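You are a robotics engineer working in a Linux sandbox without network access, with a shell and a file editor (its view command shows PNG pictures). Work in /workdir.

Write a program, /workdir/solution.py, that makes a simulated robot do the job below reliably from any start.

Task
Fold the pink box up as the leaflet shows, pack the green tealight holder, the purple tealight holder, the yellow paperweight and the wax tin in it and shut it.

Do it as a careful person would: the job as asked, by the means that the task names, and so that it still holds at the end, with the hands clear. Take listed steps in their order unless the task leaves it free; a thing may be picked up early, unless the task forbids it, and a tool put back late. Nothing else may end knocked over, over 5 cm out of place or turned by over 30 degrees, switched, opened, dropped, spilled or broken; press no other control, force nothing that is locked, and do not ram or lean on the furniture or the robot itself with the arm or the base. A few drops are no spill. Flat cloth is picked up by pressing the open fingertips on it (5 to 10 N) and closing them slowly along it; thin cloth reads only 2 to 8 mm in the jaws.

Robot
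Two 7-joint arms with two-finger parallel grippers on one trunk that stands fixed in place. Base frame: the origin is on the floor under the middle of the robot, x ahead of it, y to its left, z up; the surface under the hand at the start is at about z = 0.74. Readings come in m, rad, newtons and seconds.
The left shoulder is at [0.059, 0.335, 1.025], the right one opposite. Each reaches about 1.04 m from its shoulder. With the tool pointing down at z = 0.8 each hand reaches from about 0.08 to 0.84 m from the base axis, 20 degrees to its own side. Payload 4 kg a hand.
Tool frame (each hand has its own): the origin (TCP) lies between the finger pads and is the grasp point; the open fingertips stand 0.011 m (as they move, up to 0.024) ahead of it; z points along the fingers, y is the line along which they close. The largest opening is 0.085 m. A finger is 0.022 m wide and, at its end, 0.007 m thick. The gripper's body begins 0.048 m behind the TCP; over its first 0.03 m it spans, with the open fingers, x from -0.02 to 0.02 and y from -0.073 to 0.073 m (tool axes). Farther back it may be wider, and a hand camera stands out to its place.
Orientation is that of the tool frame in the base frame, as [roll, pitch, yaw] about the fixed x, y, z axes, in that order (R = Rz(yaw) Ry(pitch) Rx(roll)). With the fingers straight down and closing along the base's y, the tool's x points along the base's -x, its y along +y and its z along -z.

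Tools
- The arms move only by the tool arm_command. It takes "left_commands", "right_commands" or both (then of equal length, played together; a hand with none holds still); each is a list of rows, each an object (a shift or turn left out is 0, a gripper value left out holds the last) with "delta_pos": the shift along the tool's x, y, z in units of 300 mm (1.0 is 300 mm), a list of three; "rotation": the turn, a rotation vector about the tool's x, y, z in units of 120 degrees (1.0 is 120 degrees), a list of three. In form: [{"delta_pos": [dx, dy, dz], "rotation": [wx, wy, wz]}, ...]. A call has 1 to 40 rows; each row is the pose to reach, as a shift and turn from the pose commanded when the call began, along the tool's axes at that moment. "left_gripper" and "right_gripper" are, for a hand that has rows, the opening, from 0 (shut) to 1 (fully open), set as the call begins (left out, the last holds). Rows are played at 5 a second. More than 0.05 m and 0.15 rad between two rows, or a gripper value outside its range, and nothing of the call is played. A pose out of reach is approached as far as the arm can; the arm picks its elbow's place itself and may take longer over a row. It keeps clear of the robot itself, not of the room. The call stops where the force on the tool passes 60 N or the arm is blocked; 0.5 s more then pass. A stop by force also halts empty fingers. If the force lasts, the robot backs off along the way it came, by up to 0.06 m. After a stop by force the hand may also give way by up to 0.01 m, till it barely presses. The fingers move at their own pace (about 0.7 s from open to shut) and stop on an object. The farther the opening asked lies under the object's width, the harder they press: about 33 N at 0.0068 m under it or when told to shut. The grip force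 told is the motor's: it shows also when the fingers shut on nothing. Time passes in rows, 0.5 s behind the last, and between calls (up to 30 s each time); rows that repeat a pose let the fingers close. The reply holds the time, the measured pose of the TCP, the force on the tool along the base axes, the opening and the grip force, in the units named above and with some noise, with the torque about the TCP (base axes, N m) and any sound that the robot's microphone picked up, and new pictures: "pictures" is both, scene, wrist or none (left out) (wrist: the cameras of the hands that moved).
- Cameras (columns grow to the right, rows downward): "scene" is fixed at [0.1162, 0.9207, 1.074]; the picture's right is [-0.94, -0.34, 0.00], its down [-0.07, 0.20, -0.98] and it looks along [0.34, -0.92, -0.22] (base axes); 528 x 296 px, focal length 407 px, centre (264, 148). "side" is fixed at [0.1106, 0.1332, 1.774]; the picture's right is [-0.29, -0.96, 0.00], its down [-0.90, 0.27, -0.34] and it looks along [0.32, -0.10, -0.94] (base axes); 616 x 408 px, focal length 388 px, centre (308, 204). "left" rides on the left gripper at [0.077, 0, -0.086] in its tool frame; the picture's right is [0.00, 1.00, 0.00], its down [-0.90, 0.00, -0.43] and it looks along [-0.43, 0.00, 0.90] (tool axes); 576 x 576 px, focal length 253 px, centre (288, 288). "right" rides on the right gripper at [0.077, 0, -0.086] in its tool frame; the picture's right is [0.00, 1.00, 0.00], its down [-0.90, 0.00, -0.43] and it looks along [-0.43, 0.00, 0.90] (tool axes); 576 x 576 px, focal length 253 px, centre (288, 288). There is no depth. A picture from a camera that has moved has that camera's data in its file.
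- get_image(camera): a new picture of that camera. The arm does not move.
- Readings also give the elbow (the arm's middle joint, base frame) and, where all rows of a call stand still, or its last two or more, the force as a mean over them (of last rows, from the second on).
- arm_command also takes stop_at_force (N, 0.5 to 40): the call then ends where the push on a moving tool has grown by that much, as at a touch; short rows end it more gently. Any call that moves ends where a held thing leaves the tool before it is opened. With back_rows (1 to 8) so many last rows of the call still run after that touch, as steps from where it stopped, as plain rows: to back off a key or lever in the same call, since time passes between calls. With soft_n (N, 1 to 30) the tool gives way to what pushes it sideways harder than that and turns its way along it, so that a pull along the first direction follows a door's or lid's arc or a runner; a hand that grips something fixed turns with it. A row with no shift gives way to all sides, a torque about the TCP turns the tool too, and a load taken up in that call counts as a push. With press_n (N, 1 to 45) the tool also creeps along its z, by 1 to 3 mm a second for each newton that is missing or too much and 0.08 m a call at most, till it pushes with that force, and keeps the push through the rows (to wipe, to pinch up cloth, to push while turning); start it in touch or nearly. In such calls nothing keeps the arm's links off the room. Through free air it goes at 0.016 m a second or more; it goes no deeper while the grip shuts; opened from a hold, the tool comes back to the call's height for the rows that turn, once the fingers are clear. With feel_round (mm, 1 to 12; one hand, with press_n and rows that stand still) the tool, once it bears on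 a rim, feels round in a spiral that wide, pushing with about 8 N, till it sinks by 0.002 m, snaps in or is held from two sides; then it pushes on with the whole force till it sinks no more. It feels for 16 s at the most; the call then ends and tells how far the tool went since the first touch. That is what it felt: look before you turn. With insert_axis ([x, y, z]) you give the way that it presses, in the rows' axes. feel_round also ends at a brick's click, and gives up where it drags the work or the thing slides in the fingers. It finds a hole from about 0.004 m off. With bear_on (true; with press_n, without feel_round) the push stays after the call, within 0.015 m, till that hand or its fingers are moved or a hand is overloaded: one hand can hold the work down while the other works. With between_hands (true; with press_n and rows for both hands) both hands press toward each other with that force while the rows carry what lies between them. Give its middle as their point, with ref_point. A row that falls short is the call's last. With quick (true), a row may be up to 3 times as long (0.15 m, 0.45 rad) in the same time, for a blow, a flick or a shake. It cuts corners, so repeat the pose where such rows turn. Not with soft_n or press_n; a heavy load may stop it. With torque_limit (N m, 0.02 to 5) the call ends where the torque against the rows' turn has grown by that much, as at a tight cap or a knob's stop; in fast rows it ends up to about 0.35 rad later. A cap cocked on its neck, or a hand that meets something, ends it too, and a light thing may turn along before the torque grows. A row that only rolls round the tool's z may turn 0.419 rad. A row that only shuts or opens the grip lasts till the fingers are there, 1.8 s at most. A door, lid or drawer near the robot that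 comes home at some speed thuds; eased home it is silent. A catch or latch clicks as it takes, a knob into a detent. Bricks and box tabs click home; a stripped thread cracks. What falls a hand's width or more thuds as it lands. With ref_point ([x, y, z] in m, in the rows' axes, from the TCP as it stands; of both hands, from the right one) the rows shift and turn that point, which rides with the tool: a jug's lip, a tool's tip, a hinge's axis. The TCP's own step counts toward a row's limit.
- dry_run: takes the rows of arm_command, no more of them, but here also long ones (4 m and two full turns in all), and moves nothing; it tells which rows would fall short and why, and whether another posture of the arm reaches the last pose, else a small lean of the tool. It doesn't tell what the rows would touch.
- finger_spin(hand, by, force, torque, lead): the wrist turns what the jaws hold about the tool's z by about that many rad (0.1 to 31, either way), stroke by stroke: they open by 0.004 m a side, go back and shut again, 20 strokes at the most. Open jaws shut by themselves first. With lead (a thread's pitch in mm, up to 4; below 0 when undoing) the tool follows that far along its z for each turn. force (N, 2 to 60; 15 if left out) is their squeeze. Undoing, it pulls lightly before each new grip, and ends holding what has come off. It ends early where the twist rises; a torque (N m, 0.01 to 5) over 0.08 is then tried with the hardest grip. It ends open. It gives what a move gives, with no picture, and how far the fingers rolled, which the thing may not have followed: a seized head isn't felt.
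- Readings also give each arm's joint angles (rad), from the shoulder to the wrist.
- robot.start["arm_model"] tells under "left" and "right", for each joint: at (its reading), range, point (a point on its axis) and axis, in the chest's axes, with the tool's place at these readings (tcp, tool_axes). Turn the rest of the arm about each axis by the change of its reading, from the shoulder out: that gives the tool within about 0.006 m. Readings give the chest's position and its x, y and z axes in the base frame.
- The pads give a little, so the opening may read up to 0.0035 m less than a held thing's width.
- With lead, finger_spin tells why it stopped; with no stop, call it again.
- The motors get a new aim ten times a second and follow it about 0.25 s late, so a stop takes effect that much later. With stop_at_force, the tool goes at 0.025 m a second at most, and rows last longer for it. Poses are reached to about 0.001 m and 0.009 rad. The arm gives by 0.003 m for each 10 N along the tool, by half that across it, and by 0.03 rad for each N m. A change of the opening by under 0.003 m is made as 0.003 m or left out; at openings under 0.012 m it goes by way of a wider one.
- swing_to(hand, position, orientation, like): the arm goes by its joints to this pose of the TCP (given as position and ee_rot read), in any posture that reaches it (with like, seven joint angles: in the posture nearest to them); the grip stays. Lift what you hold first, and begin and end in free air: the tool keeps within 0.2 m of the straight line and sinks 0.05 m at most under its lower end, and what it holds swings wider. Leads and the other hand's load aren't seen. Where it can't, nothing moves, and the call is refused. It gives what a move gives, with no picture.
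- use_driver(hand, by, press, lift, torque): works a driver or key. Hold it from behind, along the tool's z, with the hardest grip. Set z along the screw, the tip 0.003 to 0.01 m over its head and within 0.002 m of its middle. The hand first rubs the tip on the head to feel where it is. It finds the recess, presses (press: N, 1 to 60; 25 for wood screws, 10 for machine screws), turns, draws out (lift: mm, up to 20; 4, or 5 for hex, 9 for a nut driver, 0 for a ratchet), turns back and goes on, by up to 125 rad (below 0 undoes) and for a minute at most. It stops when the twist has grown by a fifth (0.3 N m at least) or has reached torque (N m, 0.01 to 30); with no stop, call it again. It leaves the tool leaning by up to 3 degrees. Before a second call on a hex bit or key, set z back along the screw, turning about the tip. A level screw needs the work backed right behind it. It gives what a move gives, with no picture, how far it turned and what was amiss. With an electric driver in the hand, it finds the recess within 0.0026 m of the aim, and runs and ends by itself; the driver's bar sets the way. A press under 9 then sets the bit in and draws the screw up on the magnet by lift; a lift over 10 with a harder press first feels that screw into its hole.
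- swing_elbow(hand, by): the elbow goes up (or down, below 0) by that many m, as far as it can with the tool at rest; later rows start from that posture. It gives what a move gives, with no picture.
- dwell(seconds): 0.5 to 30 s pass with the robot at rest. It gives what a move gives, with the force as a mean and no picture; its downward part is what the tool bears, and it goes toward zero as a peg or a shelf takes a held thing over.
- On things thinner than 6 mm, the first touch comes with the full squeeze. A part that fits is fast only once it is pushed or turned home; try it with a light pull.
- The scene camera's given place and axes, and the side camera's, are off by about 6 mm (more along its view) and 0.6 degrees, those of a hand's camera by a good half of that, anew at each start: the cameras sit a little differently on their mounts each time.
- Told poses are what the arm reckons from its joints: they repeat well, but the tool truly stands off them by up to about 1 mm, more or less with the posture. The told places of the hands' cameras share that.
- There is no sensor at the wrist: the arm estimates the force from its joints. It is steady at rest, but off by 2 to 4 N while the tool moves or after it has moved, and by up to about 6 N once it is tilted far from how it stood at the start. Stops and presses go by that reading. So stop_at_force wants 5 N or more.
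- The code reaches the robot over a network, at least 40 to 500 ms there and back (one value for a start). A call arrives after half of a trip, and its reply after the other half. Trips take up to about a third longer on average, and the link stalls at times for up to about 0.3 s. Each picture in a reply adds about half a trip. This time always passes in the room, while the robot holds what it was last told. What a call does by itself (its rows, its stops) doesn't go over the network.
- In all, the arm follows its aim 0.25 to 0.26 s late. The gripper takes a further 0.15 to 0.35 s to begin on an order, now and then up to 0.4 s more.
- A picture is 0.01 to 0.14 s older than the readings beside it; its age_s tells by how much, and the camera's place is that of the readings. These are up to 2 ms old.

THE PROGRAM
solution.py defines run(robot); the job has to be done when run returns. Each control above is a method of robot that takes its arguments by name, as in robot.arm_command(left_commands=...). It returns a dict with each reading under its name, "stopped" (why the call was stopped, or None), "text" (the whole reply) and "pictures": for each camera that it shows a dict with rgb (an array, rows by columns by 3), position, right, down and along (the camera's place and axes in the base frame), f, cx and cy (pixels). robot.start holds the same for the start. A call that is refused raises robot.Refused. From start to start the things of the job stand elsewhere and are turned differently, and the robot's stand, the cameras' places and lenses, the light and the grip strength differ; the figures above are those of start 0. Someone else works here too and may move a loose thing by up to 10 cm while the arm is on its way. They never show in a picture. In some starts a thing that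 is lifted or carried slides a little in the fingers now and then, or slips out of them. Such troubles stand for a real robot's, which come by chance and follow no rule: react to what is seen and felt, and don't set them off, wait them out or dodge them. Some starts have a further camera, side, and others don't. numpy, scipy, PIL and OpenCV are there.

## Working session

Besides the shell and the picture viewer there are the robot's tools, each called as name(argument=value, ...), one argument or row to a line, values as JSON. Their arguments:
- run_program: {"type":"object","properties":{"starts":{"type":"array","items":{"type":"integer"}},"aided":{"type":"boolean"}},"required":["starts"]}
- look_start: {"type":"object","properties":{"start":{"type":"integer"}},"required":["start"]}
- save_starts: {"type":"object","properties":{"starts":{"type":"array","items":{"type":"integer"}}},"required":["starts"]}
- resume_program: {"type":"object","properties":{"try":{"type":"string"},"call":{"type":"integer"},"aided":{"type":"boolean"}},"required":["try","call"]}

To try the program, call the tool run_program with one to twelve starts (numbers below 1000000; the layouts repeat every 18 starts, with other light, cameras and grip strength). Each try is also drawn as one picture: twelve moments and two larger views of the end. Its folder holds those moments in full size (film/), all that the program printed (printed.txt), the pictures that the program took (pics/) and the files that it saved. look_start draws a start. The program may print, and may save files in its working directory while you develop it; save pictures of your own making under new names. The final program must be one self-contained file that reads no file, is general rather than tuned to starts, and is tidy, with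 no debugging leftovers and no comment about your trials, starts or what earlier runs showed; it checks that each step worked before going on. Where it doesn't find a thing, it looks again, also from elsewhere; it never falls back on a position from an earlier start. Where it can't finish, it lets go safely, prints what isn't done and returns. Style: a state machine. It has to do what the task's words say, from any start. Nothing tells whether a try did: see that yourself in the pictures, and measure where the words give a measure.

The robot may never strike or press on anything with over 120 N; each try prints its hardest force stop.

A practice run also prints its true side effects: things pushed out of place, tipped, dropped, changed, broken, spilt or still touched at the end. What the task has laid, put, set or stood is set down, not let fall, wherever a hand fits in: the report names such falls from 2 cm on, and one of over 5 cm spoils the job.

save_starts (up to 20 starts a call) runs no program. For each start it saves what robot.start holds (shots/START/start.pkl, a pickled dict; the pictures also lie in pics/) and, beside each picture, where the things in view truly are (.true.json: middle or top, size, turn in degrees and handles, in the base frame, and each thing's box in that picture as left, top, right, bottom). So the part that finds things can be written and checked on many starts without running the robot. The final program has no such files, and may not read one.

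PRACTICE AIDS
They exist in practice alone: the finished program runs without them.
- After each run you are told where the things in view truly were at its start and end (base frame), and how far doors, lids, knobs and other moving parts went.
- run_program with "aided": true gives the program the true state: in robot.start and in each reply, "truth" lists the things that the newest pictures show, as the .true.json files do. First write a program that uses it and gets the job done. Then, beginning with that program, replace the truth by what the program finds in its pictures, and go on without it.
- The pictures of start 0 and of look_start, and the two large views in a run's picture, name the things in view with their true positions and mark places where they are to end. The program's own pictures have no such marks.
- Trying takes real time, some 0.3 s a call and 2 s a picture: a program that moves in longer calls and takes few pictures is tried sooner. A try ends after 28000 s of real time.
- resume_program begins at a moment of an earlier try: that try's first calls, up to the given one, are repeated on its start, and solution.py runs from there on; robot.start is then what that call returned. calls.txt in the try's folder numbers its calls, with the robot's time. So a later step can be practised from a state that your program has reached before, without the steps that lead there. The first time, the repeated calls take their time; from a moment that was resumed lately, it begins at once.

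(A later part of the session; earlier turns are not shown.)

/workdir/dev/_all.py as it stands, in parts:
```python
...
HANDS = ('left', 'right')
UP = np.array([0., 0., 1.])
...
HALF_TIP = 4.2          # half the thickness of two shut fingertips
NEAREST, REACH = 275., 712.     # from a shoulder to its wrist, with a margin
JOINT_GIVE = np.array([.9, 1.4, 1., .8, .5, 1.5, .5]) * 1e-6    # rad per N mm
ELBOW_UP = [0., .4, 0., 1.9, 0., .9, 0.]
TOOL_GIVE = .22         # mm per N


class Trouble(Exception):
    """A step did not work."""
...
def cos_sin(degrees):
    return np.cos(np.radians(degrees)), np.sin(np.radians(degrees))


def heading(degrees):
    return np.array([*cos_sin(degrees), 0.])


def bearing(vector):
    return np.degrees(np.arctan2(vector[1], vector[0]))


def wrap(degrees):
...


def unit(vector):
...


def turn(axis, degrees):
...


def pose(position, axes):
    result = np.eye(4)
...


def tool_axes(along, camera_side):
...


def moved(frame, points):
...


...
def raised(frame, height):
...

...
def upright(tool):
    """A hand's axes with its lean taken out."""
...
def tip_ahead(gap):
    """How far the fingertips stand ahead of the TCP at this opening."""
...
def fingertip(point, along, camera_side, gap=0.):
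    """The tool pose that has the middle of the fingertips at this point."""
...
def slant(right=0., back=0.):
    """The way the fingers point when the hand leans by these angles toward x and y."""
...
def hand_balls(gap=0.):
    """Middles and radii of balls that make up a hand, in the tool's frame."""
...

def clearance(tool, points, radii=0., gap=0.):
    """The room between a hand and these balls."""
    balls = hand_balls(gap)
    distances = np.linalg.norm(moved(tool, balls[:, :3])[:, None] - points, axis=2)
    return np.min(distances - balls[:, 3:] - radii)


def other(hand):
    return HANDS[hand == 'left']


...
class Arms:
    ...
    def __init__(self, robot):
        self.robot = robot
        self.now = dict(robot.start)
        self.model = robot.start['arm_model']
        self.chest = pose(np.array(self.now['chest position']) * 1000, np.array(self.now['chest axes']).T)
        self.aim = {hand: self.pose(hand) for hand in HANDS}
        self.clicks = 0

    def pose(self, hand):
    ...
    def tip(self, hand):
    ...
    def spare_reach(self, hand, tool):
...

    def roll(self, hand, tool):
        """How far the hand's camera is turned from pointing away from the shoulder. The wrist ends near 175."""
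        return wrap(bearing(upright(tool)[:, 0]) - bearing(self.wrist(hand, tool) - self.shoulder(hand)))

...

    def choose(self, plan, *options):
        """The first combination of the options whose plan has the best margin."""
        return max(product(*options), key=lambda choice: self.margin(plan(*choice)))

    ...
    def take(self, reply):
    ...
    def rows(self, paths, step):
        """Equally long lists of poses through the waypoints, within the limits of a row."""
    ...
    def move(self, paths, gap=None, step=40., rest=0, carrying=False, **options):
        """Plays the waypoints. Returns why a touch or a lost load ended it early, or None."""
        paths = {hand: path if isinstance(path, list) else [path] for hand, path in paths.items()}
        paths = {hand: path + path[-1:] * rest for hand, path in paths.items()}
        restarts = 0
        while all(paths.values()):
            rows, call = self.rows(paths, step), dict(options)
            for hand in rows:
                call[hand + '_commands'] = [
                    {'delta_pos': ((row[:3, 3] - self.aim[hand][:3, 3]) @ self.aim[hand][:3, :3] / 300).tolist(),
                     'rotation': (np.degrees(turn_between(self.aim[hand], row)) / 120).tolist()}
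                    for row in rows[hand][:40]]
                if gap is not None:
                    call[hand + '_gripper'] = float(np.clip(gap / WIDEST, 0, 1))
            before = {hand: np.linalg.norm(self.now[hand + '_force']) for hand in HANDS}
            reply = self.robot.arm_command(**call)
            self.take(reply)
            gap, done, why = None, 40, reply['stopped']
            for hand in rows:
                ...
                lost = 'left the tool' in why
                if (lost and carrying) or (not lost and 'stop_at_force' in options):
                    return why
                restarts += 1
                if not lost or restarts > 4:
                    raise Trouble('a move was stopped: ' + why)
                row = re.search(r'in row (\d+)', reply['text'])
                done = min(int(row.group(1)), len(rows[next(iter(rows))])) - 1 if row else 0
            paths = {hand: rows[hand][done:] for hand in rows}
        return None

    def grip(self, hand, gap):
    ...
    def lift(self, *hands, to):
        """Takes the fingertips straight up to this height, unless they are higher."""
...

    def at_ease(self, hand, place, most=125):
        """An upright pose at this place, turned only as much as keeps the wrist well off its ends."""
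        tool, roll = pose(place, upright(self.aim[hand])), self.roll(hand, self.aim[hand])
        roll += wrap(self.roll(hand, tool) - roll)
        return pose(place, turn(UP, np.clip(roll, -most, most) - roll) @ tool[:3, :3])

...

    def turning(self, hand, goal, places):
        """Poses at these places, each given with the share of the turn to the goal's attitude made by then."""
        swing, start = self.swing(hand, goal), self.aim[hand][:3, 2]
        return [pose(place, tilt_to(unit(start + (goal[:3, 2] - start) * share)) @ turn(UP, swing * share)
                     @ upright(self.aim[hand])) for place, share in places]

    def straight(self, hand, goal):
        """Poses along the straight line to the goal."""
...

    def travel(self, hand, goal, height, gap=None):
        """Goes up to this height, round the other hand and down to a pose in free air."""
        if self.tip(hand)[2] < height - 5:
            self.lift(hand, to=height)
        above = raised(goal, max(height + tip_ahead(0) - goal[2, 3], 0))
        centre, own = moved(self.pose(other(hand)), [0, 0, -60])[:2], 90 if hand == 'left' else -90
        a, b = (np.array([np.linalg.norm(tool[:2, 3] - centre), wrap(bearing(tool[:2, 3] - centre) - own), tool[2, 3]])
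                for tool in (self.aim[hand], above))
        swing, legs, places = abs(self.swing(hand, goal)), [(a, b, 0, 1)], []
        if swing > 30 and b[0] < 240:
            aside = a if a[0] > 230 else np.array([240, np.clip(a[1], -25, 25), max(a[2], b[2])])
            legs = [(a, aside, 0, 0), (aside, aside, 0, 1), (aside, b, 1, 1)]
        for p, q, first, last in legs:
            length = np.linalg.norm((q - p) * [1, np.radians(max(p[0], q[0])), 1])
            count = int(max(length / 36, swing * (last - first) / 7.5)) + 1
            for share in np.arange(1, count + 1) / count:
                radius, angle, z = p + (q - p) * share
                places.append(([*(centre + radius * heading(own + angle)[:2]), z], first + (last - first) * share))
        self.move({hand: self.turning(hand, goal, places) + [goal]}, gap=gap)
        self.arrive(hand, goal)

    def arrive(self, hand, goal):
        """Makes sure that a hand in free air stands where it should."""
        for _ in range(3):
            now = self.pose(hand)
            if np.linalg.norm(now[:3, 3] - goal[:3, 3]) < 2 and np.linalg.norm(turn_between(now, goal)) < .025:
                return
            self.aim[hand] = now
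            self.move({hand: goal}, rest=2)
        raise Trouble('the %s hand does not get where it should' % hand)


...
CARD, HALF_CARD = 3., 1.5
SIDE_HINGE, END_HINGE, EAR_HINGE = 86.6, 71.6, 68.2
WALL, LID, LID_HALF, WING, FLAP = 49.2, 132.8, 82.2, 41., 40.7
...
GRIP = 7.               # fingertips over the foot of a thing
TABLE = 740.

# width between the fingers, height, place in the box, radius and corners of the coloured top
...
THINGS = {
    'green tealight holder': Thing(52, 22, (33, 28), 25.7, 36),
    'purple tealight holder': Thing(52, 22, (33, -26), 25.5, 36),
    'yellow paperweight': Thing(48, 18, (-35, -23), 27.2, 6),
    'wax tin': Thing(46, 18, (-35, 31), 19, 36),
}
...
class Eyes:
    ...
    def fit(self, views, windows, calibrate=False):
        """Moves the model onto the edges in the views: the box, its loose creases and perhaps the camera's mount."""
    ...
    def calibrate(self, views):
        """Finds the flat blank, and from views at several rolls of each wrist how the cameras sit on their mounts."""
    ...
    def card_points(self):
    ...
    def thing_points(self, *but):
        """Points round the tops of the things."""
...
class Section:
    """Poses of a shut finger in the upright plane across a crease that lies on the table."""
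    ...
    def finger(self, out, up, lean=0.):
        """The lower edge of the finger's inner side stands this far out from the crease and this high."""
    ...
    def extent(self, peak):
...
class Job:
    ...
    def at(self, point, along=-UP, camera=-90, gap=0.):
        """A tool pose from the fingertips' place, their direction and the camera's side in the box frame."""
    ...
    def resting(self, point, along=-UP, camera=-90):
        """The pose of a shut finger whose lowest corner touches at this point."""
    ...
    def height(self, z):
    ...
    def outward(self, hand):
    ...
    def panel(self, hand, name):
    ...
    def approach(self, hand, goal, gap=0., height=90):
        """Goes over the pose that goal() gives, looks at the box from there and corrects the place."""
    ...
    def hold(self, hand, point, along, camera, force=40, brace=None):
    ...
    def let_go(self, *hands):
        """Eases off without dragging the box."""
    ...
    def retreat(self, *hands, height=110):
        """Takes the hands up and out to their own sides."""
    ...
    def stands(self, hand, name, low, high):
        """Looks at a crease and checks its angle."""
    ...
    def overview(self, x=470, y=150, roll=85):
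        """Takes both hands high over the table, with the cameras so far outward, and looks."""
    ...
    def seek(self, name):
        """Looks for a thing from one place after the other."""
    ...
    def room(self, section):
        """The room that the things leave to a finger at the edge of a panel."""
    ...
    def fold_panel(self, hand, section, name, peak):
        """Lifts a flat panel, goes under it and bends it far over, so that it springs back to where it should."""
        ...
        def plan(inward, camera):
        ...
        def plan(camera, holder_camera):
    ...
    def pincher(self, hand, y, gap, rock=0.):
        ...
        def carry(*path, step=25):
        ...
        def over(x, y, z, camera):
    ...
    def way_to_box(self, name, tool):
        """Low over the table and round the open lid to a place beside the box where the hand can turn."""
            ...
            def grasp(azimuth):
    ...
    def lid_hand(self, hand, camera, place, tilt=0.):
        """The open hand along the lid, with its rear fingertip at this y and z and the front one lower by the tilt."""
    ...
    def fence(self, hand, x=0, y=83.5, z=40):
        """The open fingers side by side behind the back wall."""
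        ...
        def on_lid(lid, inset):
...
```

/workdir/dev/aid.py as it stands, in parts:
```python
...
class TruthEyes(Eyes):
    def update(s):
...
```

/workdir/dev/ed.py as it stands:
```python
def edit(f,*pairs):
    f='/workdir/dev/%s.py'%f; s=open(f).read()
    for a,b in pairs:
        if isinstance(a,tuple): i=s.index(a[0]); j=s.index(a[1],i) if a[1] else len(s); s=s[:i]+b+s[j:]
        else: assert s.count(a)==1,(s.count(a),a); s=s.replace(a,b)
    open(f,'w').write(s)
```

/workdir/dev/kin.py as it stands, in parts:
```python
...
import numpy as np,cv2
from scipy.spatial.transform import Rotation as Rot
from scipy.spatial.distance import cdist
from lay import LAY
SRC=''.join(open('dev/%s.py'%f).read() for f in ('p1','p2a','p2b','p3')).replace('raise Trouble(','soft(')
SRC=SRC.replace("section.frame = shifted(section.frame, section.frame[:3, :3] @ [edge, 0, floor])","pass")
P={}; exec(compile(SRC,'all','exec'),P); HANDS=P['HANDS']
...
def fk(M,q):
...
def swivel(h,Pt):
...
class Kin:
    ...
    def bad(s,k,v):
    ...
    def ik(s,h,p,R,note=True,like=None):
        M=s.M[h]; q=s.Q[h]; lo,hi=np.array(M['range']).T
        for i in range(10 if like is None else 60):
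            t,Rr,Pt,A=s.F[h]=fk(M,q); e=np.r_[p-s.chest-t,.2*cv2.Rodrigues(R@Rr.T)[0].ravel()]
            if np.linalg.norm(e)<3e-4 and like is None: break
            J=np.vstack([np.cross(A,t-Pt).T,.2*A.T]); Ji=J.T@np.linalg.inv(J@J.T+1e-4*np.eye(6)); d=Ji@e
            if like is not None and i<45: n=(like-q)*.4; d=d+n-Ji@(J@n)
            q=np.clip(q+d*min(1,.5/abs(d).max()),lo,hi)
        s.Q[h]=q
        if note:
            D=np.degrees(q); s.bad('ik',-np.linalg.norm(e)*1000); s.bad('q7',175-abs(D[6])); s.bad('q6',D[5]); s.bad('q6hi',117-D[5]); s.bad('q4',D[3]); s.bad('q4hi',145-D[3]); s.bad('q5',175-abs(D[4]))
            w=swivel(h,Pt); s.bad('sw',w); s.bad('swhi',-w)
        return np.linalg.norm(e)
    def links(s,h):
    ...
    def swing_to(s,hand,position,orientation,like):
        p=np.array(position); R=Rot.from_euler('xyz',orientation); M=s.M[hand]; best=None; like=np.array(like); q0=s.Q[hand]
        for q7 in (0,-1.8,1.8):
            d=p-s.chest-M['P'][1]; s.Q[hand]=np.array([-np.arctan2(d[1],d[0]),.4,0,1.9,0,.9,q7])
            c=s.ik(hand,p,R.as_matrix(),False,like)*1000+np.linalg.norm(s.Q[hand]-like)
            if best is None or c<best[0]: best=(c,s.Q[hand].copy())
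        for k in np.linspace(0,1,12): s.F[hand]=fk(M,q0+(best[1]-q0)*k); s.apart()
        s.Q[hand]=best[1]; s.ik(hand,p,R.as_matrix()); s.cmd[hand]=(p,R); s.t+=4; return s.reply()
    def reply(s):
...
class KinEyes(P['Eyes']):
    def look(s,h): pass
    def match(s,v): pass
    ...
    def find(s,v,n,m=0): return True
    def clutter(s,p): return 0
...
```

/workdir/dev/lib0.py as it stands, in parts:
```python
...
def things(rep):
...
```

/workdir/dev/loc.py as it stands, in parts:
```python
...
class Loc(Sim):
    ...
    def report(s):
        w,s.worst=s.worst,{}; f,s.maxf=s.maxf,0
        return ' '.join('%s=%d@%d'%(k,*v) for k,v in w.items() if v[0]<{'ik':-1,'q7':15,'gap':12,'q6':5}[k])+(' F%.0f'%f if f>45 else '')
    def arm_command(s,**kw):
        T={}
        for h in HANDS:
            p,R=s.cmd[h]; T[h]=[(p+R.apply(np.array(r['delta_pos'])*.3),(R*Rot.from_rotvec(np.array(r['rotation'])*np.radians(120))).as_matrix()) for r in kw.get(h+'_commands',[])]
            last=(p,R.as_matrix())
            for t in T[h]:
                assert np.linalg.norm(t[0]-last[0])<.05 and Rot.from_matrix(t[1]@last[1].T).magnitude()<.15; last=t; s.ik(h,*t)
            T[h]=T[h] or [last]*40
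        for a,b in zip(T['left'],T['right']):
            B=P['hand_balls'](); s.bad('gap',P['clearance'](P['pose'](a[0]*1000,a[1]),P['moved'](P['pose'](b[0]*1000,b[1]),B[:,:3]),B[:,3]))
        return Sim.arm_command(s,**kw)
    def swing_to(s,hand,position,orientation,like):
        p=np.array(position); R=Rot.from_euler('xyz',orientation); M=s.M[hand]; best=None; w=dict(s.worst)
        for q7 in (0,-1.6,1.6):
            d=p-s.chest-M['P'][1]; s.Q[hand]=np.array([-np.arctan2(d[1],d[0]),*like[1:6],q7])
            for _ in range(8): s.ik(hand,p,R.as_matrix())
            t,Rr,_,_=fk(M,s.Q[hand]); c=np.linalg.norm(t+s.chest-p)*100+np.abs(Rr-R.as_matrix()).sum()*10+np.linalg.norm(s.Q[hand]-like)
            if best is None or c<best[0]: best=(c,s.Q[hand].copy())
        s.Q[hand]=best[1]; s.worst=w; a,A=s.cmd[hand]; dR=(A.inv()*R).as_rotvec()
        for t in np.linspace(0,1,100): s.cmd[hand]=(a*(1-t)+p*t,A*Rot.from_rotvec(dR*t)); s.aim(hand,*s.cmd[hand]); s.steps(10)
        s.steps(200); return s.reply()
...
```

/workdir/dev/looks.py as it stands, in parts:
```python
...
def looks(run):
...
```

View /tmp/a.png

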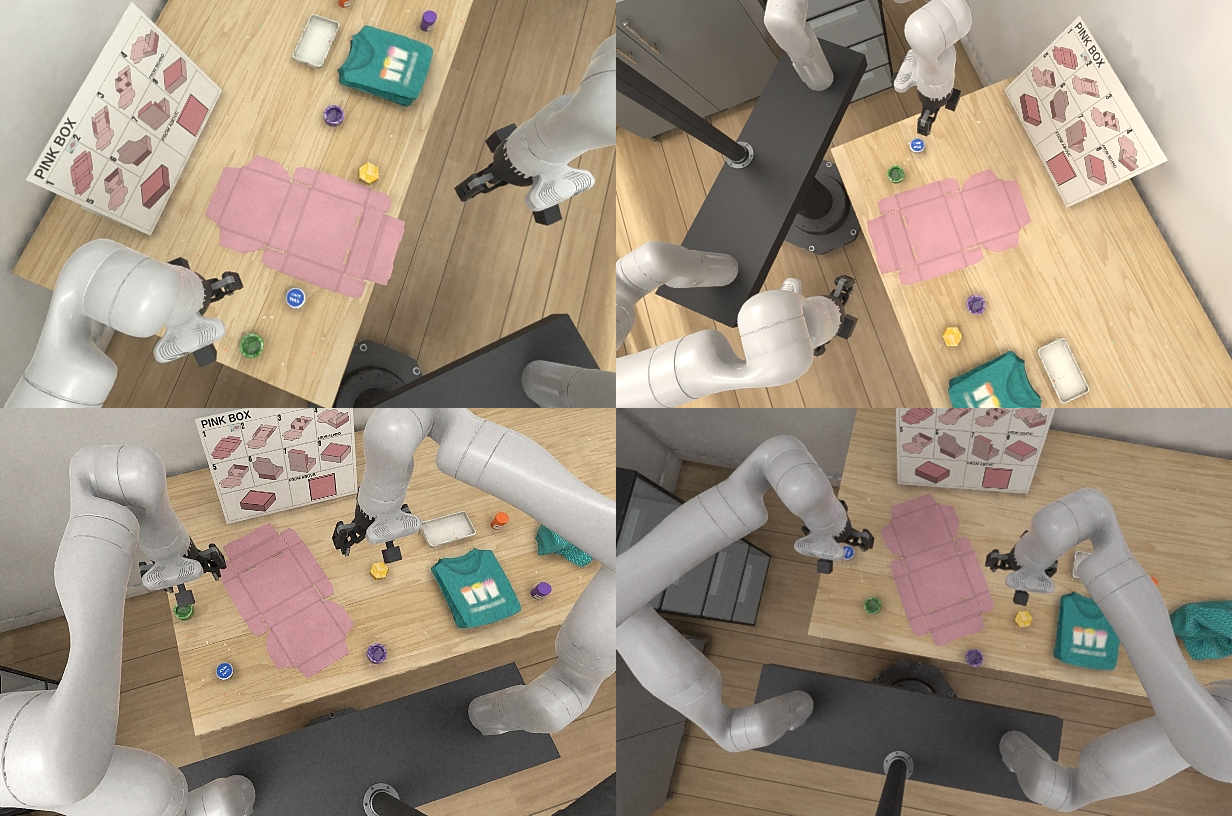

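```bash
cd /workdir && mkdir -p dev/bak8 && cp dev/p*.py dev/aid.py dev/bak8/ && python3 - <<'E'
import sys; sys.path.insert(0,'dev')
from ed import edit
edit('p1',
("from scipy.spatial.transform import Rotation\n","from scipy.spatial.distance import cdist\nfrom scipy.spatial.transform import Rotation\n"),
("NEAREST, REACH = 275., 712.     # from a shoulder to its wrist, with a margin\n",
 "UPPER_ARM, FOREARM = 421., 314.\nARM_RADIUS = 62.\nELBOW_OUT = 30.         # how far the elbows are swung outward from straight up\nNEAREST, REACH = 275., 712.     # from a shoulder to its wrist, with a margin\n"),
("ELBOW_UP = [0., .4, 0., 1.9, 0., .9, 0.]\n",""),
(("def clearance(tool","def other(hand)"),'''def clearance(tool, points, gap=0.):
    """The room between a hand and these points."""
    balls = hand_balls(gap)
    return np.min(cdist(moved(tool, balls[:, :3]), points) - balls[:, 3:])


'''),
("        self.clicks = 0\n","        self.homes = {'left': [430, 260, 1000], 'right': [430, -260, 1000]}\n        self.clicks = 0\n"),
(("    def roll(self, hand, tool):","    def choose(self"),'''    def links(self, hand, tool):
        """Where the shoulder, the elbow and the wrist are meant to be with the hand at this pose."""
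        shoulder, wrist = self.shoulder(hand), self.wrist(hand, tool)
        axis, span = unit(wrist - shoulder), np.clip(np.linalg.norm(wrist - shoulder), 200, UPPER_ARM + FOREARM - 2)
        along = (UPPER_ARM ** 2 - FOREARM ** 2 + span ** 2) / (2 * span)
        aside = turn(axis, -ELBOW_OUT if hand == 'left' else ELBOW_OUT) @ unit(UP - axis * axis[2])
        return shoulder, shoulder + along * axis + np.sqrt(UPPER_ARM ** 2 - along ** 2) * aside, wrist

    def posture(self, hand, tool):
        """The joint angles that go with these links. The last one is the wrist's roll."""
        frame, joints = self.chest[:3, :3], []
        for link in (*np.diff(self.links(hand, tool), axis=0), tool[:3, 2]):
            local = unit(link) @ frame
            joints += [-bearing(local), np.degrees(np.arccos(np.clip(local[2], -1, 1)))]
            frame = frame @ turn(UP, -joints[-2]) @ turn([0, 1, 0], joints[-1])
        return np.array([*joints, -bearing(-tool[:3, 0] @ frame)])

    def roll(self, hand):
        return np.degrees(self.now[hand + '_joint angles'][6])

    def balls(self, hand, tool):
        """Middles and radii of balls that make up an arm and its hand."""
        shoulder, elbow, wrist = self.links(hand, tool)
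        middles = [*np.linspace(shoulder, elbow, 7), *np.linspace(elbow, wrist, 6), *moved(tool, hand_balls()[:, :3])]
        return np.column_stack([middles, [ARM_RADIUS] * 13 + [*hand_balls()[:, 3]]])

    def margin(self, plan):
        """How far the hands' poses, and the poses over them, stay from the arms' limits and from each other."""
        margins, bodies = [25], []
        for hand, tools in plan.items():
            tools = [raised(tool, z) for tool in tools for z in (0, max(HOVER - tool[2, 3], 0))]
            for tool in tools:
                *_, pitch, roll = self.posture(hand, tool)
                margins += [self.spare_reach(hand, tool) + 20, 175 - abs(roll), 2 * min(pitch - 5, 120 - pitch)]
            bodies.append(np.vstack([self.balls(hand, tool) for tool in tools]))
        for a, b in zip(bodies, bodies[1:]):
            margins.append(np.min(cdist(a[:, :3], b[:, :3]) - a[:, 3:] - b[:, 3]))
        return min(margins)

'''),
("""            for hand in rows:
                short = hand + ' hand out of reach' in reply['text']
                self.aim[hand] = self.pose(hand) if short else rows[hand][:40][-1]
""","""            short = [hand for hand in rows if hand + ' hand out of reach' in reply['text']]
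            self.aim.update({hand: self.pose(hand) if hand in short else rows[hand][:40][-1] for hand in rows})
"""),
("""            paths = {hand: rows[hand][done:] for hand in rows}
""","""            if short:
                raise Trouble('the %s hand does not reach far enough' % short[0])
            paths = {hand: rows[hand][done:] for hand in rows}
"""),
(("    def at_ease(self","    def turning("),'''    def at_home(self, hand, roll):
        """The upright pose at the hand's own side that has this roll."""
        tool = pose(self.homes[hand], tool_axes(-UP, heading(0)))
        return pose(self.homes[hand], turn(UP, np.clip(roll, -155, 155) - self.posture(hand, tool)[6]) @ tool[:3, :3])

    def go_home(self, *hands):
        self.move({hand: self.straight(hand, self.at_home(hand, self.roll(hand))) for hand in hands})

    def unwind(self, hand, goal):
        """Goes to a pose in free air by the joints, into the posture meant for it; if that is refused, in a line."""
        try:
            self.take(self.robot.swing_to(hand=hand, position=(goal[:3, 3] / 1000).tolist(),
                                          orientation=Rotation.from_matrix(goal[:3, :3]).as_euler('xyz').tolist(),
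                                          like=np.radians(self.posture(hand, goal)).tolist()))
            self.aim[hand] = self.pose(hand)
        except self.robot.Refused:
            self.move({hand: self.straight(hand, goal)})

    def swing(self, hand, goal):
        """The turn about the vertical that leads to this attitude the way the wrist allows."""
        change = bearing(upright(goal)[:, 0]) - bearing(upright(self.aim[hand])[:, 0])
        wanted = self.posture(hand, goal)[6] - self.roll(hand)
        return wanted + wrap(change - wanted)

'''),
(("    def travel(self","    def arrive("),'''    def travel(self, hand, goal, height, gap=None):
        """Goes up to this height, round the other hand and down to a pose in free air. Turns the wrist at home."""
        if self.tip(hand)[2] < height - 5:
            self.lift(hand, to=height)
        roll, elbow = self.posture(hand, goal)[6], self.links(hand, self.aim[hand])[1]
        if abs(roll - self.roll(hand)) > 40 or np.linalg.norm(elbow / 1000 - self.now[hand + '_elbow']) > .06:
            if np.linalg.norm(self.aim[hand][:3, 3] - self.homes[hand]) > 10:
                self.circle(hand, self.at_home(hand, self.roll(hand)))
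            self.unwind(hand, self.at_home(hand, roll))
        self.circle(hand, raised(goal, max(height + tip_ahead(0) - goal[2, 3], 0)), goal, gap=gap)
        self.arrive(hand, goal)

    def circle(self, hand, goal, *onward, gap=None):
        """Goes to the goal on an arc round the other hand."""
        centre, own = moved(self.pose(other(hand)), [0, 0, -60])[:2], 90 if hand == 'left' else -90
        a, b = (np.array([np.linalg.norm(tool[:2, 3] - centre), wrap(bearing(tool[:2, 3] - centre) - own), tool[2, 3]])
                for tool in (self.aim[hand], goal))
        length = np.linalg.norm((b - a) * [1, np.radians(max(a[0], b[0])), 1])
        shares = np.linspace(0, 1, int(max(length / 36, abs(self.swing(hand, goal)) / 7.5)) + 2)[1:]
        places = [[*(centre + radius * heading(own + angle)[:2]), z] for radius, angle, z in a + np.outer(shares, b - a)]
        self.move({hand: self.turning(hand, goal, zip(places, shares)) + list(onward)}, gap=gap)

'''),
("TOOL_GIVE = .22         # mm per N\n","TOOL_GIVE = .22         # mm per N\nTABLE = 740.\nHOVER = TABLE + 130     # height of the TCP over a place of work\n"),
)
edit('p2a',("TABLE = 740.\n",""))
E
cat > /tmp/t.py <<'E'
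import sys; sys.path.insert(0,'dev')
from kin import *
K=Kin(7); A=P['Arms'](K)
np.set_printoptions(precision=0,suppress=True)
for h in HANDS:
  for az,al in ((0,(0,0)),(80,(10,-15)),(-120,(0,20))):
    T=P['pose']([430,50,800],P['tool_axes'](P['slant'](*al),P['heading'](az))); q=A.posture(h,T); t,R,Pt,_=fk(K.M[h],np.radians(q))
    print(h,q,(t+K.chest)*1000,np.degrees(Rot.from_matrix(R@T[:3,:3].T).as_rotvec()),swivel(h,Pt),(Pt[3]+K.chest)*1000-A.links(h,T)[1])
  print(A.posture(h,A.at_home(h,70)))
E
python3 /tmp/t.py
```

```text
left [ 11.  47.  43. 101. -40.  49.  72.] [518. 457. 793.] [ -0.   0. -22.] -29.313618218135055 [ 7.  2. -3.]
left [ 21.  55.  37.  81. -33.  74. 144.] [533. 293. 793.] [ 32. -12. 155.] -29.187102649134502 [ 7.  1. -3.]
left [ -4.  45.  44. 112. -30.  25. -67.] [399. 664. 793.] [  24.    2. -111.] -29.291326563716968 [ 5.  3. -3.]
[-39.  25.  71. 101. -25.  72.  70.]
right [-24.  51. -39.  86.  37.  56. -74.] [ 589. -354.  806.] [  0.  -0. -49.] 30.745032108978407 [  -5. -272.    3.]
right [-14.  52. -39.  90.  17.  45.  27.] [ 560. -157.  806.] [  0.  -0. -27.] 30.753808295322372 [  -4. -157.    3.]
right [-37.  60. -35.  66.  40.  82. 163.] [ 525. -586.  806.] [  0.  -0. -75.] 30.951578571416853 [  -5. -444.    3.]
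[ 39.  25. -71. 101.  25.  72.  70.]
```

```bash
cd /workdir && cat > /tmp/t2.py <<'E'
import sys; sys.path.insert(0,'dev')
from kin import *
K=Kin(7)
np.set_printoptions(precision=2,suppress=True)
for h in HANDS:
    t,R,Pt,A=fk(K.M[h],np.zeros(7)); print(h,A.tolist().__len__(),np.round(A).astype(int).tolist(),np.round(R).tolist())
E
python3 /tmp/t2.py
```

```text
left 7 [[0, 0, -1], [0, 1, 0], [0, 0, 1], [0, 1, 0], [0, 0, 1], [0, 1, 0], [0, 0, 1]] [[-1.0, 0.0, 0.0], [-0.0, -1.0, -0.0], [0.0, -0.0, 1.0]]
right 7 [[0, 0, 1], [0, 1, 0], [0, 0, -1], [0, 1, 0], [0, 0, -1], [0, 1, 0], [0, 0, -1]] [[-1.0, 0.0, -0.0], [-0.0, -1.0, 0.0], [-0.0, 0.0, 1.0]]
```

```bash
cd /workdir && python3 - <<'E'
import sys; sys.path.insert(0,'dev')
from ed import edit
edit('p1',
("ARM_RADIUS = 62.\n","ARM_RADIUS = 62.\nSENSES = {'left': (-1, 1, 1, 1, 1, 1, -1), 'right': (1, 1, -1, 1, -1, 1, 1)}   # of the joints' readings\n"),
("joints += [-bearing(local),","joints += [bearing(local),"),
("frame = frame @ turn(UP, -joints[-2])","frame = frame @ turn(UP, joints[-2])"),
("return np.degrees(self.now[hand + '_joint angles'][6])","return np.degrees(self.now[hand + '_joint angles'][6]) * SENSES[hand][6]"),
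("like=np.radians(self.posture(hand, goal)).tolist()","like=np.radians(self.posture(hand, goal) * SENSES[hand]).tolist()"),
("-ELBOW_OUT if hand == 'left' else ELBOW_OUT","-ELBOW_OUT if hand == 'left' else ELBOW_OUT"),
)
E
sed -i 's/np.radians(q))$/np.radians(q*P["SENSES"][h]))/' /tmp/t.py; python3 /tmp/t.py
```

```text
left [-11.  47. -43. 101.  40.  49.  72.] [427.  48. 806.] [-0.  0. -0.] 30.655520080987007 [1. 3. 3.]
left [-21.  55. -37.  81.  33.  74. 144.] [429.  48. 806.] [-0.  0. -0.] 30.788815778417334 [3. 2. 3.]
left [  4.  45. -44. 112.  30.  25. -67.] [426.  47. 806.] [-0. -0. -0.] 30.67706078530485 [-1.  2.  3.]
[ 39.  25. -71. 101.  25.  72.  70.]
right [ 24.  51.  39.  86. -37.  56. -74.] [426.  52. 806.] [ 0.  0. -0.] 30.745032108978393 [ 1. -2.  3.]
right [ 14.  52.  39.  90. -17.  45.  27.] [426.  53. 806.] [ 0. -0. -0.] 30.75380829532236 [-1. -2.  3.]
right [ 37.  60.  35.  66. -40.  82. 163.] [428.  52. 806.] [ 0.  0. -0.] 30.951578571416878 [ 3. -1.  3.]
[-39.  25.  71. 101. -25.  72.  70.]
```

```bash
cd /workdir && python3 - <<'E'
import sys; sys.path.insert(0,'dev')
from ed import edit
edit('p1',
("def hand_balls(",'''def pitched(camera, lean):
    """The way the fingers point when the hand leans by this angle away from the side of its camera."""
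    c, s = cos_sin(lean)
    return s * heading(camera) - c * UP


def hand_balls('''))
edit('p3',
(("    def retreat(self","    def stands("),'''    def retreat(self, *hands):
        """Takes the hands up and out to their own sides."""
        x, y = self.eyes.box[:2, 3]
        self.arms.homes = {hand: [np.clip(x, 420, 470), y + aside, self.height(215)]
                           for hand, aside in zip(HANDS, (265, -265))}
        self.let_go(*hands)
        self.arms.lift(*hands, to=self.height(100))
        self.arms.go_home(*hands)

'''),
("self.arms.lift(hand, to=self.height(125))\n        angle","self.arms.lift(hand, to=self.height(110))\n        angle"),
(("    def overview(self","        views = [self.eyes.look(hand) for hand in HANDS]"),'''    def overview(self, x=470, y=160, camera=85):
        """Takes both hands high over the table, with the cameras so far outward, and looks."""
        for hand, side in zip(HANDS, (1, -1)):
            self.arms.unwind(hand, pose([x, side * y, self.height(260)], tool_axes(-UP, heading(side * camera))))
        self.arms.move(self.arms.aim, gap=0, rest=2)
'''),
("((470, 150, 85), (400, 330, 0), (570, 280, 40), (380, 200, -85))","((470, 160, 85), (400, 330, 0), (570, 280, 40), (380, 200, -85))"),
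(("        for hand, side in zip(HANDS, (1, -1)):\n            if not self.arms.unwind","        self.eyes.calibrate(views)"),'''        for hand in HANDS:
            self.arms.unwind(hand, self.arms.at_home(hand, 0))
        views = [view for camera in (85, 0, -85) for view in self.overview(camera=camera)]
'''),
# sides
(("        def section(inward, y):\n            return Section(self.eyes.box, (side * SIDE_HINGE","        self.stands(hand, name, 55, 85)"),'''        def section(y, tilt=0, inward=True):
            return Section(self.eyes.box, (side * SIDE_HINGE, y), self.outward(hand), WALL, inward, tilt)

        y = max((30, 15, -30, 0, 45, -45, 55, -55), key=lambda y: self.room(section(y)))
        spot, along = (-side * 46, -35 if y >= 0 else 35, CARD), slant(-side * 15)

        def plan(tilt, inward, camera):
            return {hand: section(y, tilt, inward).extent(140), other(hand): [self.resting(spot, along, camera)]}

        *attitude, camera = self.arms.choose(plan, (0, 12, -12), (True, False), (-90, self.outward(other(hand)), 90))
        self.hold(other(hand), spot, along, camera, brace=self.outward(hand))
        self.approach(hand, lambda: section(y, *attitude).finger(WALL + 7, 0))
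        self.fold_panel(hand, section(y, *attitude), name, 140)
'''),
("def ear_path(self, hand, end, camera):","def ear_path(self, hand, end, lean, camera):"),
("return [self.at((*place, 27), -UP, camera, 50) for place in path]","return [self.at((*place, 27), slant(0, lean), camera, 50) for place in path]"),
(("        def plan(camera, holder_camera):\n            return {hand: [tool for end","            arms.move({hand: path}, rest=1)\n            arms.grip(hand, 16)"),'''        def plan(lean, camera, holder_camera):
            return {hand: [tool for end in (-1, 1) for tool in self.ear_path(hand, end, lean, camera)[::3]],
                    other(hand): [self.resting(spot, along, holder_camera)]}

        *attitude, camera = arms.choose(plan, (0, 10, -10, 20, -20), (-90, 90), (-90, self.outward(other(hand)), 90))
        self.hold(other(hand), spot, along, camera, 30)
        for end, name in ((-1, self.panel(hand, 'front ear')), (1, self.panel(hand, 'back ear'))):
            if self.eyes.creases[name] > 75:
                continue
            self.approach(hand, lambda: self.ear_path(hand, end, *attitude)[0], gap=50)
            path, self.bent = self.ear_path(hand, end, *attitude), [name]
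'''),
(("        arms.lift(hand, to=self.height(105))\n        start, goal","        arms.move({hand: self.pincher(hand, -52, 62)}, step=20)"),
'''        arms.travel(hand, raised(self.pincher(hand, -52, 62), 80), self.height(100), 62)
'''),
# wings
(("        def section(inward, y):\n            return Section(self.eyes.box, (side * LID_HALF","        self.stands(hand, name, 84, 110)"),'''        y = max(WING_PLACES, key=lambda y: self.room(self.wing_section(hand, y)))

        def stance(lean, camera):
            return (-side * 38, y - 50, CARD), slant(-side * lean, -12), camera

        def plan(tilt, lean, inward, camera):
            return {hand: self.wing_section(hand, y, tilt, inward).extent(175),
                    other(hand): [self.resting(*stance(lean, camera))]}

        tilt, lean, inward, camera = self.arms.choose(plan, (0, 10, 20), (10, 20), (True, False),
                                                      (self.outward(other(hand)), -90, 90))
        self.hold(other(hand), *stance(lean, camera), brace=self.outward(hand))
        self.approach(hand, lambda: self.wing_section(hand, y, tilt, inward).finger(WING + 7, 0))
        self.fold_panel(hand, self.wing_section(hand, y, tilt, inward), name, 175)
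'''),
("    def fold_wing(self, hand):",'''    def wing_section(self, hand, y, tilt=0, inward=True):
        side = self.side(hand)
        return Section(self.eyes.box, (side * LID_HALF, y), self.outward(hand), WING, inward, side * tilt)

    def fold_wing(self, hand):'''),
(("        arms = self.arms\n        wings = [","        hand, camera = arms.choose(lambda h, c"),'''        arms = self.arms

        def merit(way):
            wings = [max(min(self.room(section), arms.margin({hand: section.extent(175)}) - 10)
                         for y in WING_PLACES for section in (self.wing_section(hand, y - way, 0, inward)
                                                              for inward in (True, False))) for hand in HANDS]
            flap = max(arms.spare_reach(hand, self.at((self.side(hand) * 20, 313 - way, 0))) for hand in HANDS)
            return min(4 * min(wings), flap, 20) - way / 20

        way = max((0, *range(20, 101, 10)), key=merit)
        if not way:
            return
'''),
(("        hand, tool = self.reach_for(name)","        arms.move({hand: tool}, step=12)"),"        hand, tool, camera, lean = self.reach_for(name)\n"),
("""        def over(x, y, z, camera):
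            return self.at((x, y, z + GRIP), -UP, camera, thing.width)
""","""        def over(x, y, z):
            return self.at((x, y, z + GRIP), pitched(camera, lean), camera, thing.width)
"""),
(("            camera, = arms.choose(lambda c: {hand: [over(","        except Trouble:\n            if arms.gap(hand) > thing.width - 5"),'''            carry(*self.way_to_box(name, tool))
            carry(*arms.straight(hand, pose(trail[-1][:3, 3], over(0, 0, 0)[:3, :3])))
            entry = thing.slot[0], thing.slot[1] + 5 * np.sign(thing.slot[1])
            carry(raised(trail[-1], over(*entry, 64)[2, 3] - trail[-1][2, 3]), over(*entry, 64))
            eyes.match([eyes.look(hand)])
            carry(over(*entry, 64), over(*entry, 34))
            carry(over(*entry, CARD + 4), over(*thing.slot, CARD + 3), step=7)
            arms.move({hand: over(*thing.slot, CARD - 3)}, step=3, rest=1)
'''),
(("    def reach_for(self","    def lid_hand("),'''    def grasp(self, name, azimuth, lean):
        return fingertip(self.eyes.things[name][0] + GRIP * UP, pitched(azimuth, lean), heading(azimuth),
                         THINGS[name].width)

    def plan_grasp(self, name, gap):
        """The hand, its attitude on a thing and its camera's side in the box that leave the most room."""
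        arms, eyes, flats = self.arms, self.eyes, self.eyes.things[name][1]
        obstacles = np.vstack([eyes.card_points(), eyes.thing_points(name)])
        azimuths = np.arange(0, 360, 15) if flats is None else flats + 90 + np.arange(0, 360, 60)
        merits = {}
        for lean, hand in product((0, 10, 20, 28), HANDS):
            if max(merits.values(), default=0) > 15 - lean / 2:
                break
            for camera, azimuth in product((-90, 90), azimuths):
                tool = self.grasp(name, azimuth, lean)
                goal = self.at((*THINGS[name].slot, GRIP), pitched(camera, lean), camera, gap)
                way = [tool, *self.way_to_box(name, tool)[-2:], goal]
                outside = moved(tool, hand_balls(gap + 20)[:-3, :3] * (1.4, 1.1, 1))
                merits[hand, azimuth, lean, camera] = (
                    min(arms.margin({hand: way, other(hand): [arms.aim[other(hand)]]}),
                        clearance(tool, obstacles, gap), 15)
                    - 30 * eyes.clutter(outside) - lean / 2
                    - abs(arms.posture(hand, way[-2])[6] - arms.posture(hand, goal)[6]) / 50)
        return max(merits, key=merits.get)

    def reach_for(self, name):
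        """Brings a hand over a thing, open and turned to fit. Returns it, the pose to grip at and the rest of the plan."""
        arms, eyes, gap = self.arms, self.eyes, THINGS[name].width + 18
        for _ in range(4):
            place = eyes.things[name][0]
            hand, azimuth, lean, camera = self.plan_grasp(name, gap)
            arms.travel(hand, raised(self.grasp(name, azimuth, lean), 68), self.height(190), gap)
            if eyes.find([eyes.look(hand)], name):
                found, flats = eyes.things[name]
                askew = 0 if flats is None else (flats + 120 - azimuth) % 60 - 30
                if np.linalg.norm(found - place) < 8 and abs(askew) < 10:
                    tool = self.grasp(name, azimuth + askew, lean)
                    arms.move({hand: [raised(tool, 45), raised(tool, 22)]})
                    return hand, tool, camera, lean
            else:
                self.retreat(hand)
                self.seek(name)
            self.retreat(*HANDS)
        raise Trouble('the %s does not stay where it is' % name)

'''),
("other(hand): [self.fence(other(hand))]}","\n                    other(hand): [self.fence(other(hand))]}"),
("on_lid(75, 60))], \n","on_lid(75, 60))],\n"),
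(("        arms.move({hand: arms.straight(hand, arms.at_ease(hand, self.fence","        arms.arrive(hand, self.fence(hand, y=105))"),'''        arms.travel(hand, self.fence(hand, 190, 140, 85), self.height(85), 70)
        arms.move({hand: [self.fence(hand, 0, 140, 70), self.fence(hand, y=105)]})
'''),
)
edit('p2a',("GRIP = 7. ","WING_PLACES = (205, 215, 195, 224, 183)     # where along the lid a finger can take a wing\nGRIP = 7. "))
E
sed -i 's/q=np.clip(q+d\*min(1,.5\/abs(d).max()),lo,hi)/q=np.clip(q+d*min(1,.5\/(abs(d).max()+1e-9)),lo,hi)/; s/for q7 in (0,-1.8,1.8):/for q7 in (0,):/; s/s.Q\[hand\]=np.array(\[-np.arctan2(d\[1\],d\[0\]),.4,0,1.9,0,.9,q7\])/s.Q[hand]=like.copy()/' dev/kin.py
time SW=5 SWHI=55 OMP_NUM_THREADS=1 python3 dev/kin.py 0 16
```

```text
multiprocessing.pool.RemoteTraceback: 
"""
Traceback (most recent call last):
  File "/workdir/dev/kin.py", line 103, in go
    action(job); r=K.report()
    ~~~~~~^^^^^
  File "all", line 939, in survey
  File "all", line 320, in unwind
  File "/workdir/dev/kin.py", line 77, in swing_to
    for k in np.linspace(0,1,12): s.F[hand]=fk(M,q0+(best[1]-q0)*k); s.apart()
                                                                     ~~~~~~~^^
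  File "/workdir/dev/kin.py", line 56, in apart
    if np.linalg.norm(T[:3,3]-U[:3,3])<400: B=P['hand_balls'](s.gap['right']*1000); s.bad('gap',P['clearance'](T,P['moved'](U,B[:,:3]),B[:,3],s.gap['left']*1000))
                                                                                                ~~~~~~~~~~~~~~^^^^^^^^^^^^^^^^^^^^^^^^^^^^^^^^^^^^^^^^^^^^^^^^^^^
TypeError: clearance() takes from 2 to 3 positional arguments but 4 were given
"""

The above exception was the direct cause of the following exception:

Traceback (most recent call last):
  File "/workdir/dev/kin.py", line 111, in <module>
    for r in p.imap(partial(go,first=int(sys.argv[1]),last=int(sys.argv[2])),list(map(int,sys.argv[3:])) or range(18)): print(r,flush=True)
             ~~~~~~^^^^^^^^^^^^^^^^^^^^^^^^^^^^^^^^^^^^^^^^^^^^^^^^^^^^^^^^^^^^^^^^^^^^^^^^^^^^^^^^^^^^^^^^^^^^^^^^^^^
TypeError: clearance() takes from 2 to 3 positional arguments but 4 were given

real	0m3.046s
user	0m2.637s
sys	0m0.162s
```

```bash
cd /workdir && python3 - <<'E'
import re
s=open('dev/kin.py').read()
s=s.replace("B=P['hand_balls'](s.gap['right']*1000); s.bad('gap',P['clearance'](T,P['moved'](U,B[:,:3]),B[:,3],s.gap['left']*1000))","A,B=(P['hand_balls'](s.gap[h]*1000) for h in HANDS); s.bad('gap',(cdist(P['moved'](T,A[:,:3]),P['moved'](U,B[:,:3]))-A[:,3:]-B[:,3]).min())")
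s=s.replace("'gap':5","'gap':12")
open('dev/kin.py','w').write(s)
s=open('dev/loc.py').read()
s=s.replace("s.bad('gap',P['clearance'](P['pose'](a[0]*1000,a[1]),P['moved'](P['pose'](b[0]*1000,b[1]),B[:,:3]),B[:,3]))","s.bad('gap',(P['cdist'](P['moved'](P['pose'](a[0]*1000,a[1]),B[:,:3]),P['moved'](P['pose'](b[0]*1000,b[1]),B[:,:3]))-B[:,3:]-B[:,3]).min())")
s=s.replace("for q7 in (0,-1.6,1.6):","for q7 in (0,):").replace("s.Q[hand]=np.array([-np.arctan2(d[1],d[0]),*like[1:6],q7])","s.Q[hand]=np.array(like)")
open('dev/loc.py','w').write(s)
E
time SW=5 SWHI=55 OMP_NUM_THREADS=1 python3 dev/kin.py 0 16
```

```text
0 t=768 | 5:arms=133(lift<lock_front)
      10:ik=-123(raise_back) q7=0(raise_back) q6hi=0(raise_back) swhi=-113(raise_back)
      15:ik=-2(follow<shut_lid) q7=0(follow<shut_lid)
1 t=747 | 5:arms=135(lift<lock_front)
      10:ik=-2(raise_back) q7=0(raise_back)
2 t=765 | 5:arms=135(lift<lock_front) q7=0(seat_tabs<lock_front) q6=9(seat_tabs<lock_front)
      10:ik=-14(raise_back) q7=0(raise_back) sw=-10(raise_back)
      15:q7=9(follow<shut_lid) q4=8(circle<travel)
3 t=777 | 5:arms=135(lift<lock_front) q7=0(seat_tabs<lock_front)
      10:ik=-23(raise_back) q7=0(lift<retreat) q6=-7(bear<hold) sw=-3(raise_back)
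      15:q7=0(follow<shut_lid)
4 t=751 | 5:arms=135(lift<lock_front)
      9:q7=5(bear<hold) q4=10(fold_panel<fold_flap) swhi=-59(fold_panel<fold_flap)
      10:ik=-16(raise_back) q7=0(raise_back) sw=-2(raise_back)
      15:q7=1(follow<shut_lid)
5 t=762 | 5:arms=129(lift<lock_front)
      10:ik=-8(raise_back) q7=0(raise_back) sw=-15(raise_back)
6 t=740 | 5:arms=132(lift<lock_front)
      10:ik=-3(raise_back) q7=0(raise_back) sw=-29(raise_back)
7 t=757 | 5:arms=135(lift<lock_front)
      10:ik=-20(raise_back) q7=0(raise_back) q6=6(lift<retreat)
      15:q7=7(follow<shut_lid)
8 t=775 | 5:arms=135(lift<lock_front) q7=0(seat_tabs<lock_front)
      10:ik=-2(raise_back) q7=0(raise_back) q6=7(lift<retreat)
9 t=744 | 5:arms=135(lift<lock_front) q6=7(lock_front)
      10:ik=-10(raise_back) q7=0(raise_back) sw=-13(raise_back)
10 t=779 | 5:arms=135(lift<lock_front)
      10:ik=-12(raise_back) q7=0(raise_back) sw=-8(raise_back)
      15:q7=3(follow<shut_lid)
11 t=780 | 5:arms=129(lift<lock_front)
      10:ik=-3(raise_back) q7=0(raise_back) q6=9(lift<retreat)
12 t=783 | 5:arms=136(lift<lock_front) q7=0(lock_front)
      10:ik=-46(circle<travel) q4=2(circle<travel) swhi=-64(circle<travel) arms=137(circle<travel)
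13 t=775 | 5:arms=135(lift<lock_front) q7=0(seat_tabs<lock_front)
      10:ik=-17(raise_back) q7=0(raise_back) q6=7(lift<retreat)
      15:q7=9(follow<shut_lid)
14 t=765 | 5:arms=114(lock_front)
15 t=788 | 5:arms=58(lock_front) q4=5(circle<travel)
      10:ik=-3(raise_back) q7=0(raise_back) sw=-31(raise_back)
      15:arms=83(circle<travel) ik=-193(circle<travel) q6hi=0(approach<shut_lid) q4=2(circle<travel) swhi=-62(circle<travel)
16 t=739 | 5:arms=135(lift<lock_front)
      10:ik=-20(raise_back) q7=0(raise_back) q6=6(lift<retreat)
      15:q7=5(follow<shut_lid)
17 t=764 | 5:arms=135(lift<lock_front) q7=8(seat_tabs<lock_front)
      10:ik=-24(raise_back) q7=0(lift<retreat) q6=-2(let_go<retreat) sw=-5(raise_back)
      15:q7=0(follow<shut_lid)
real	1m12.579s
user	2m15.571s
sys	0m0.182s
```

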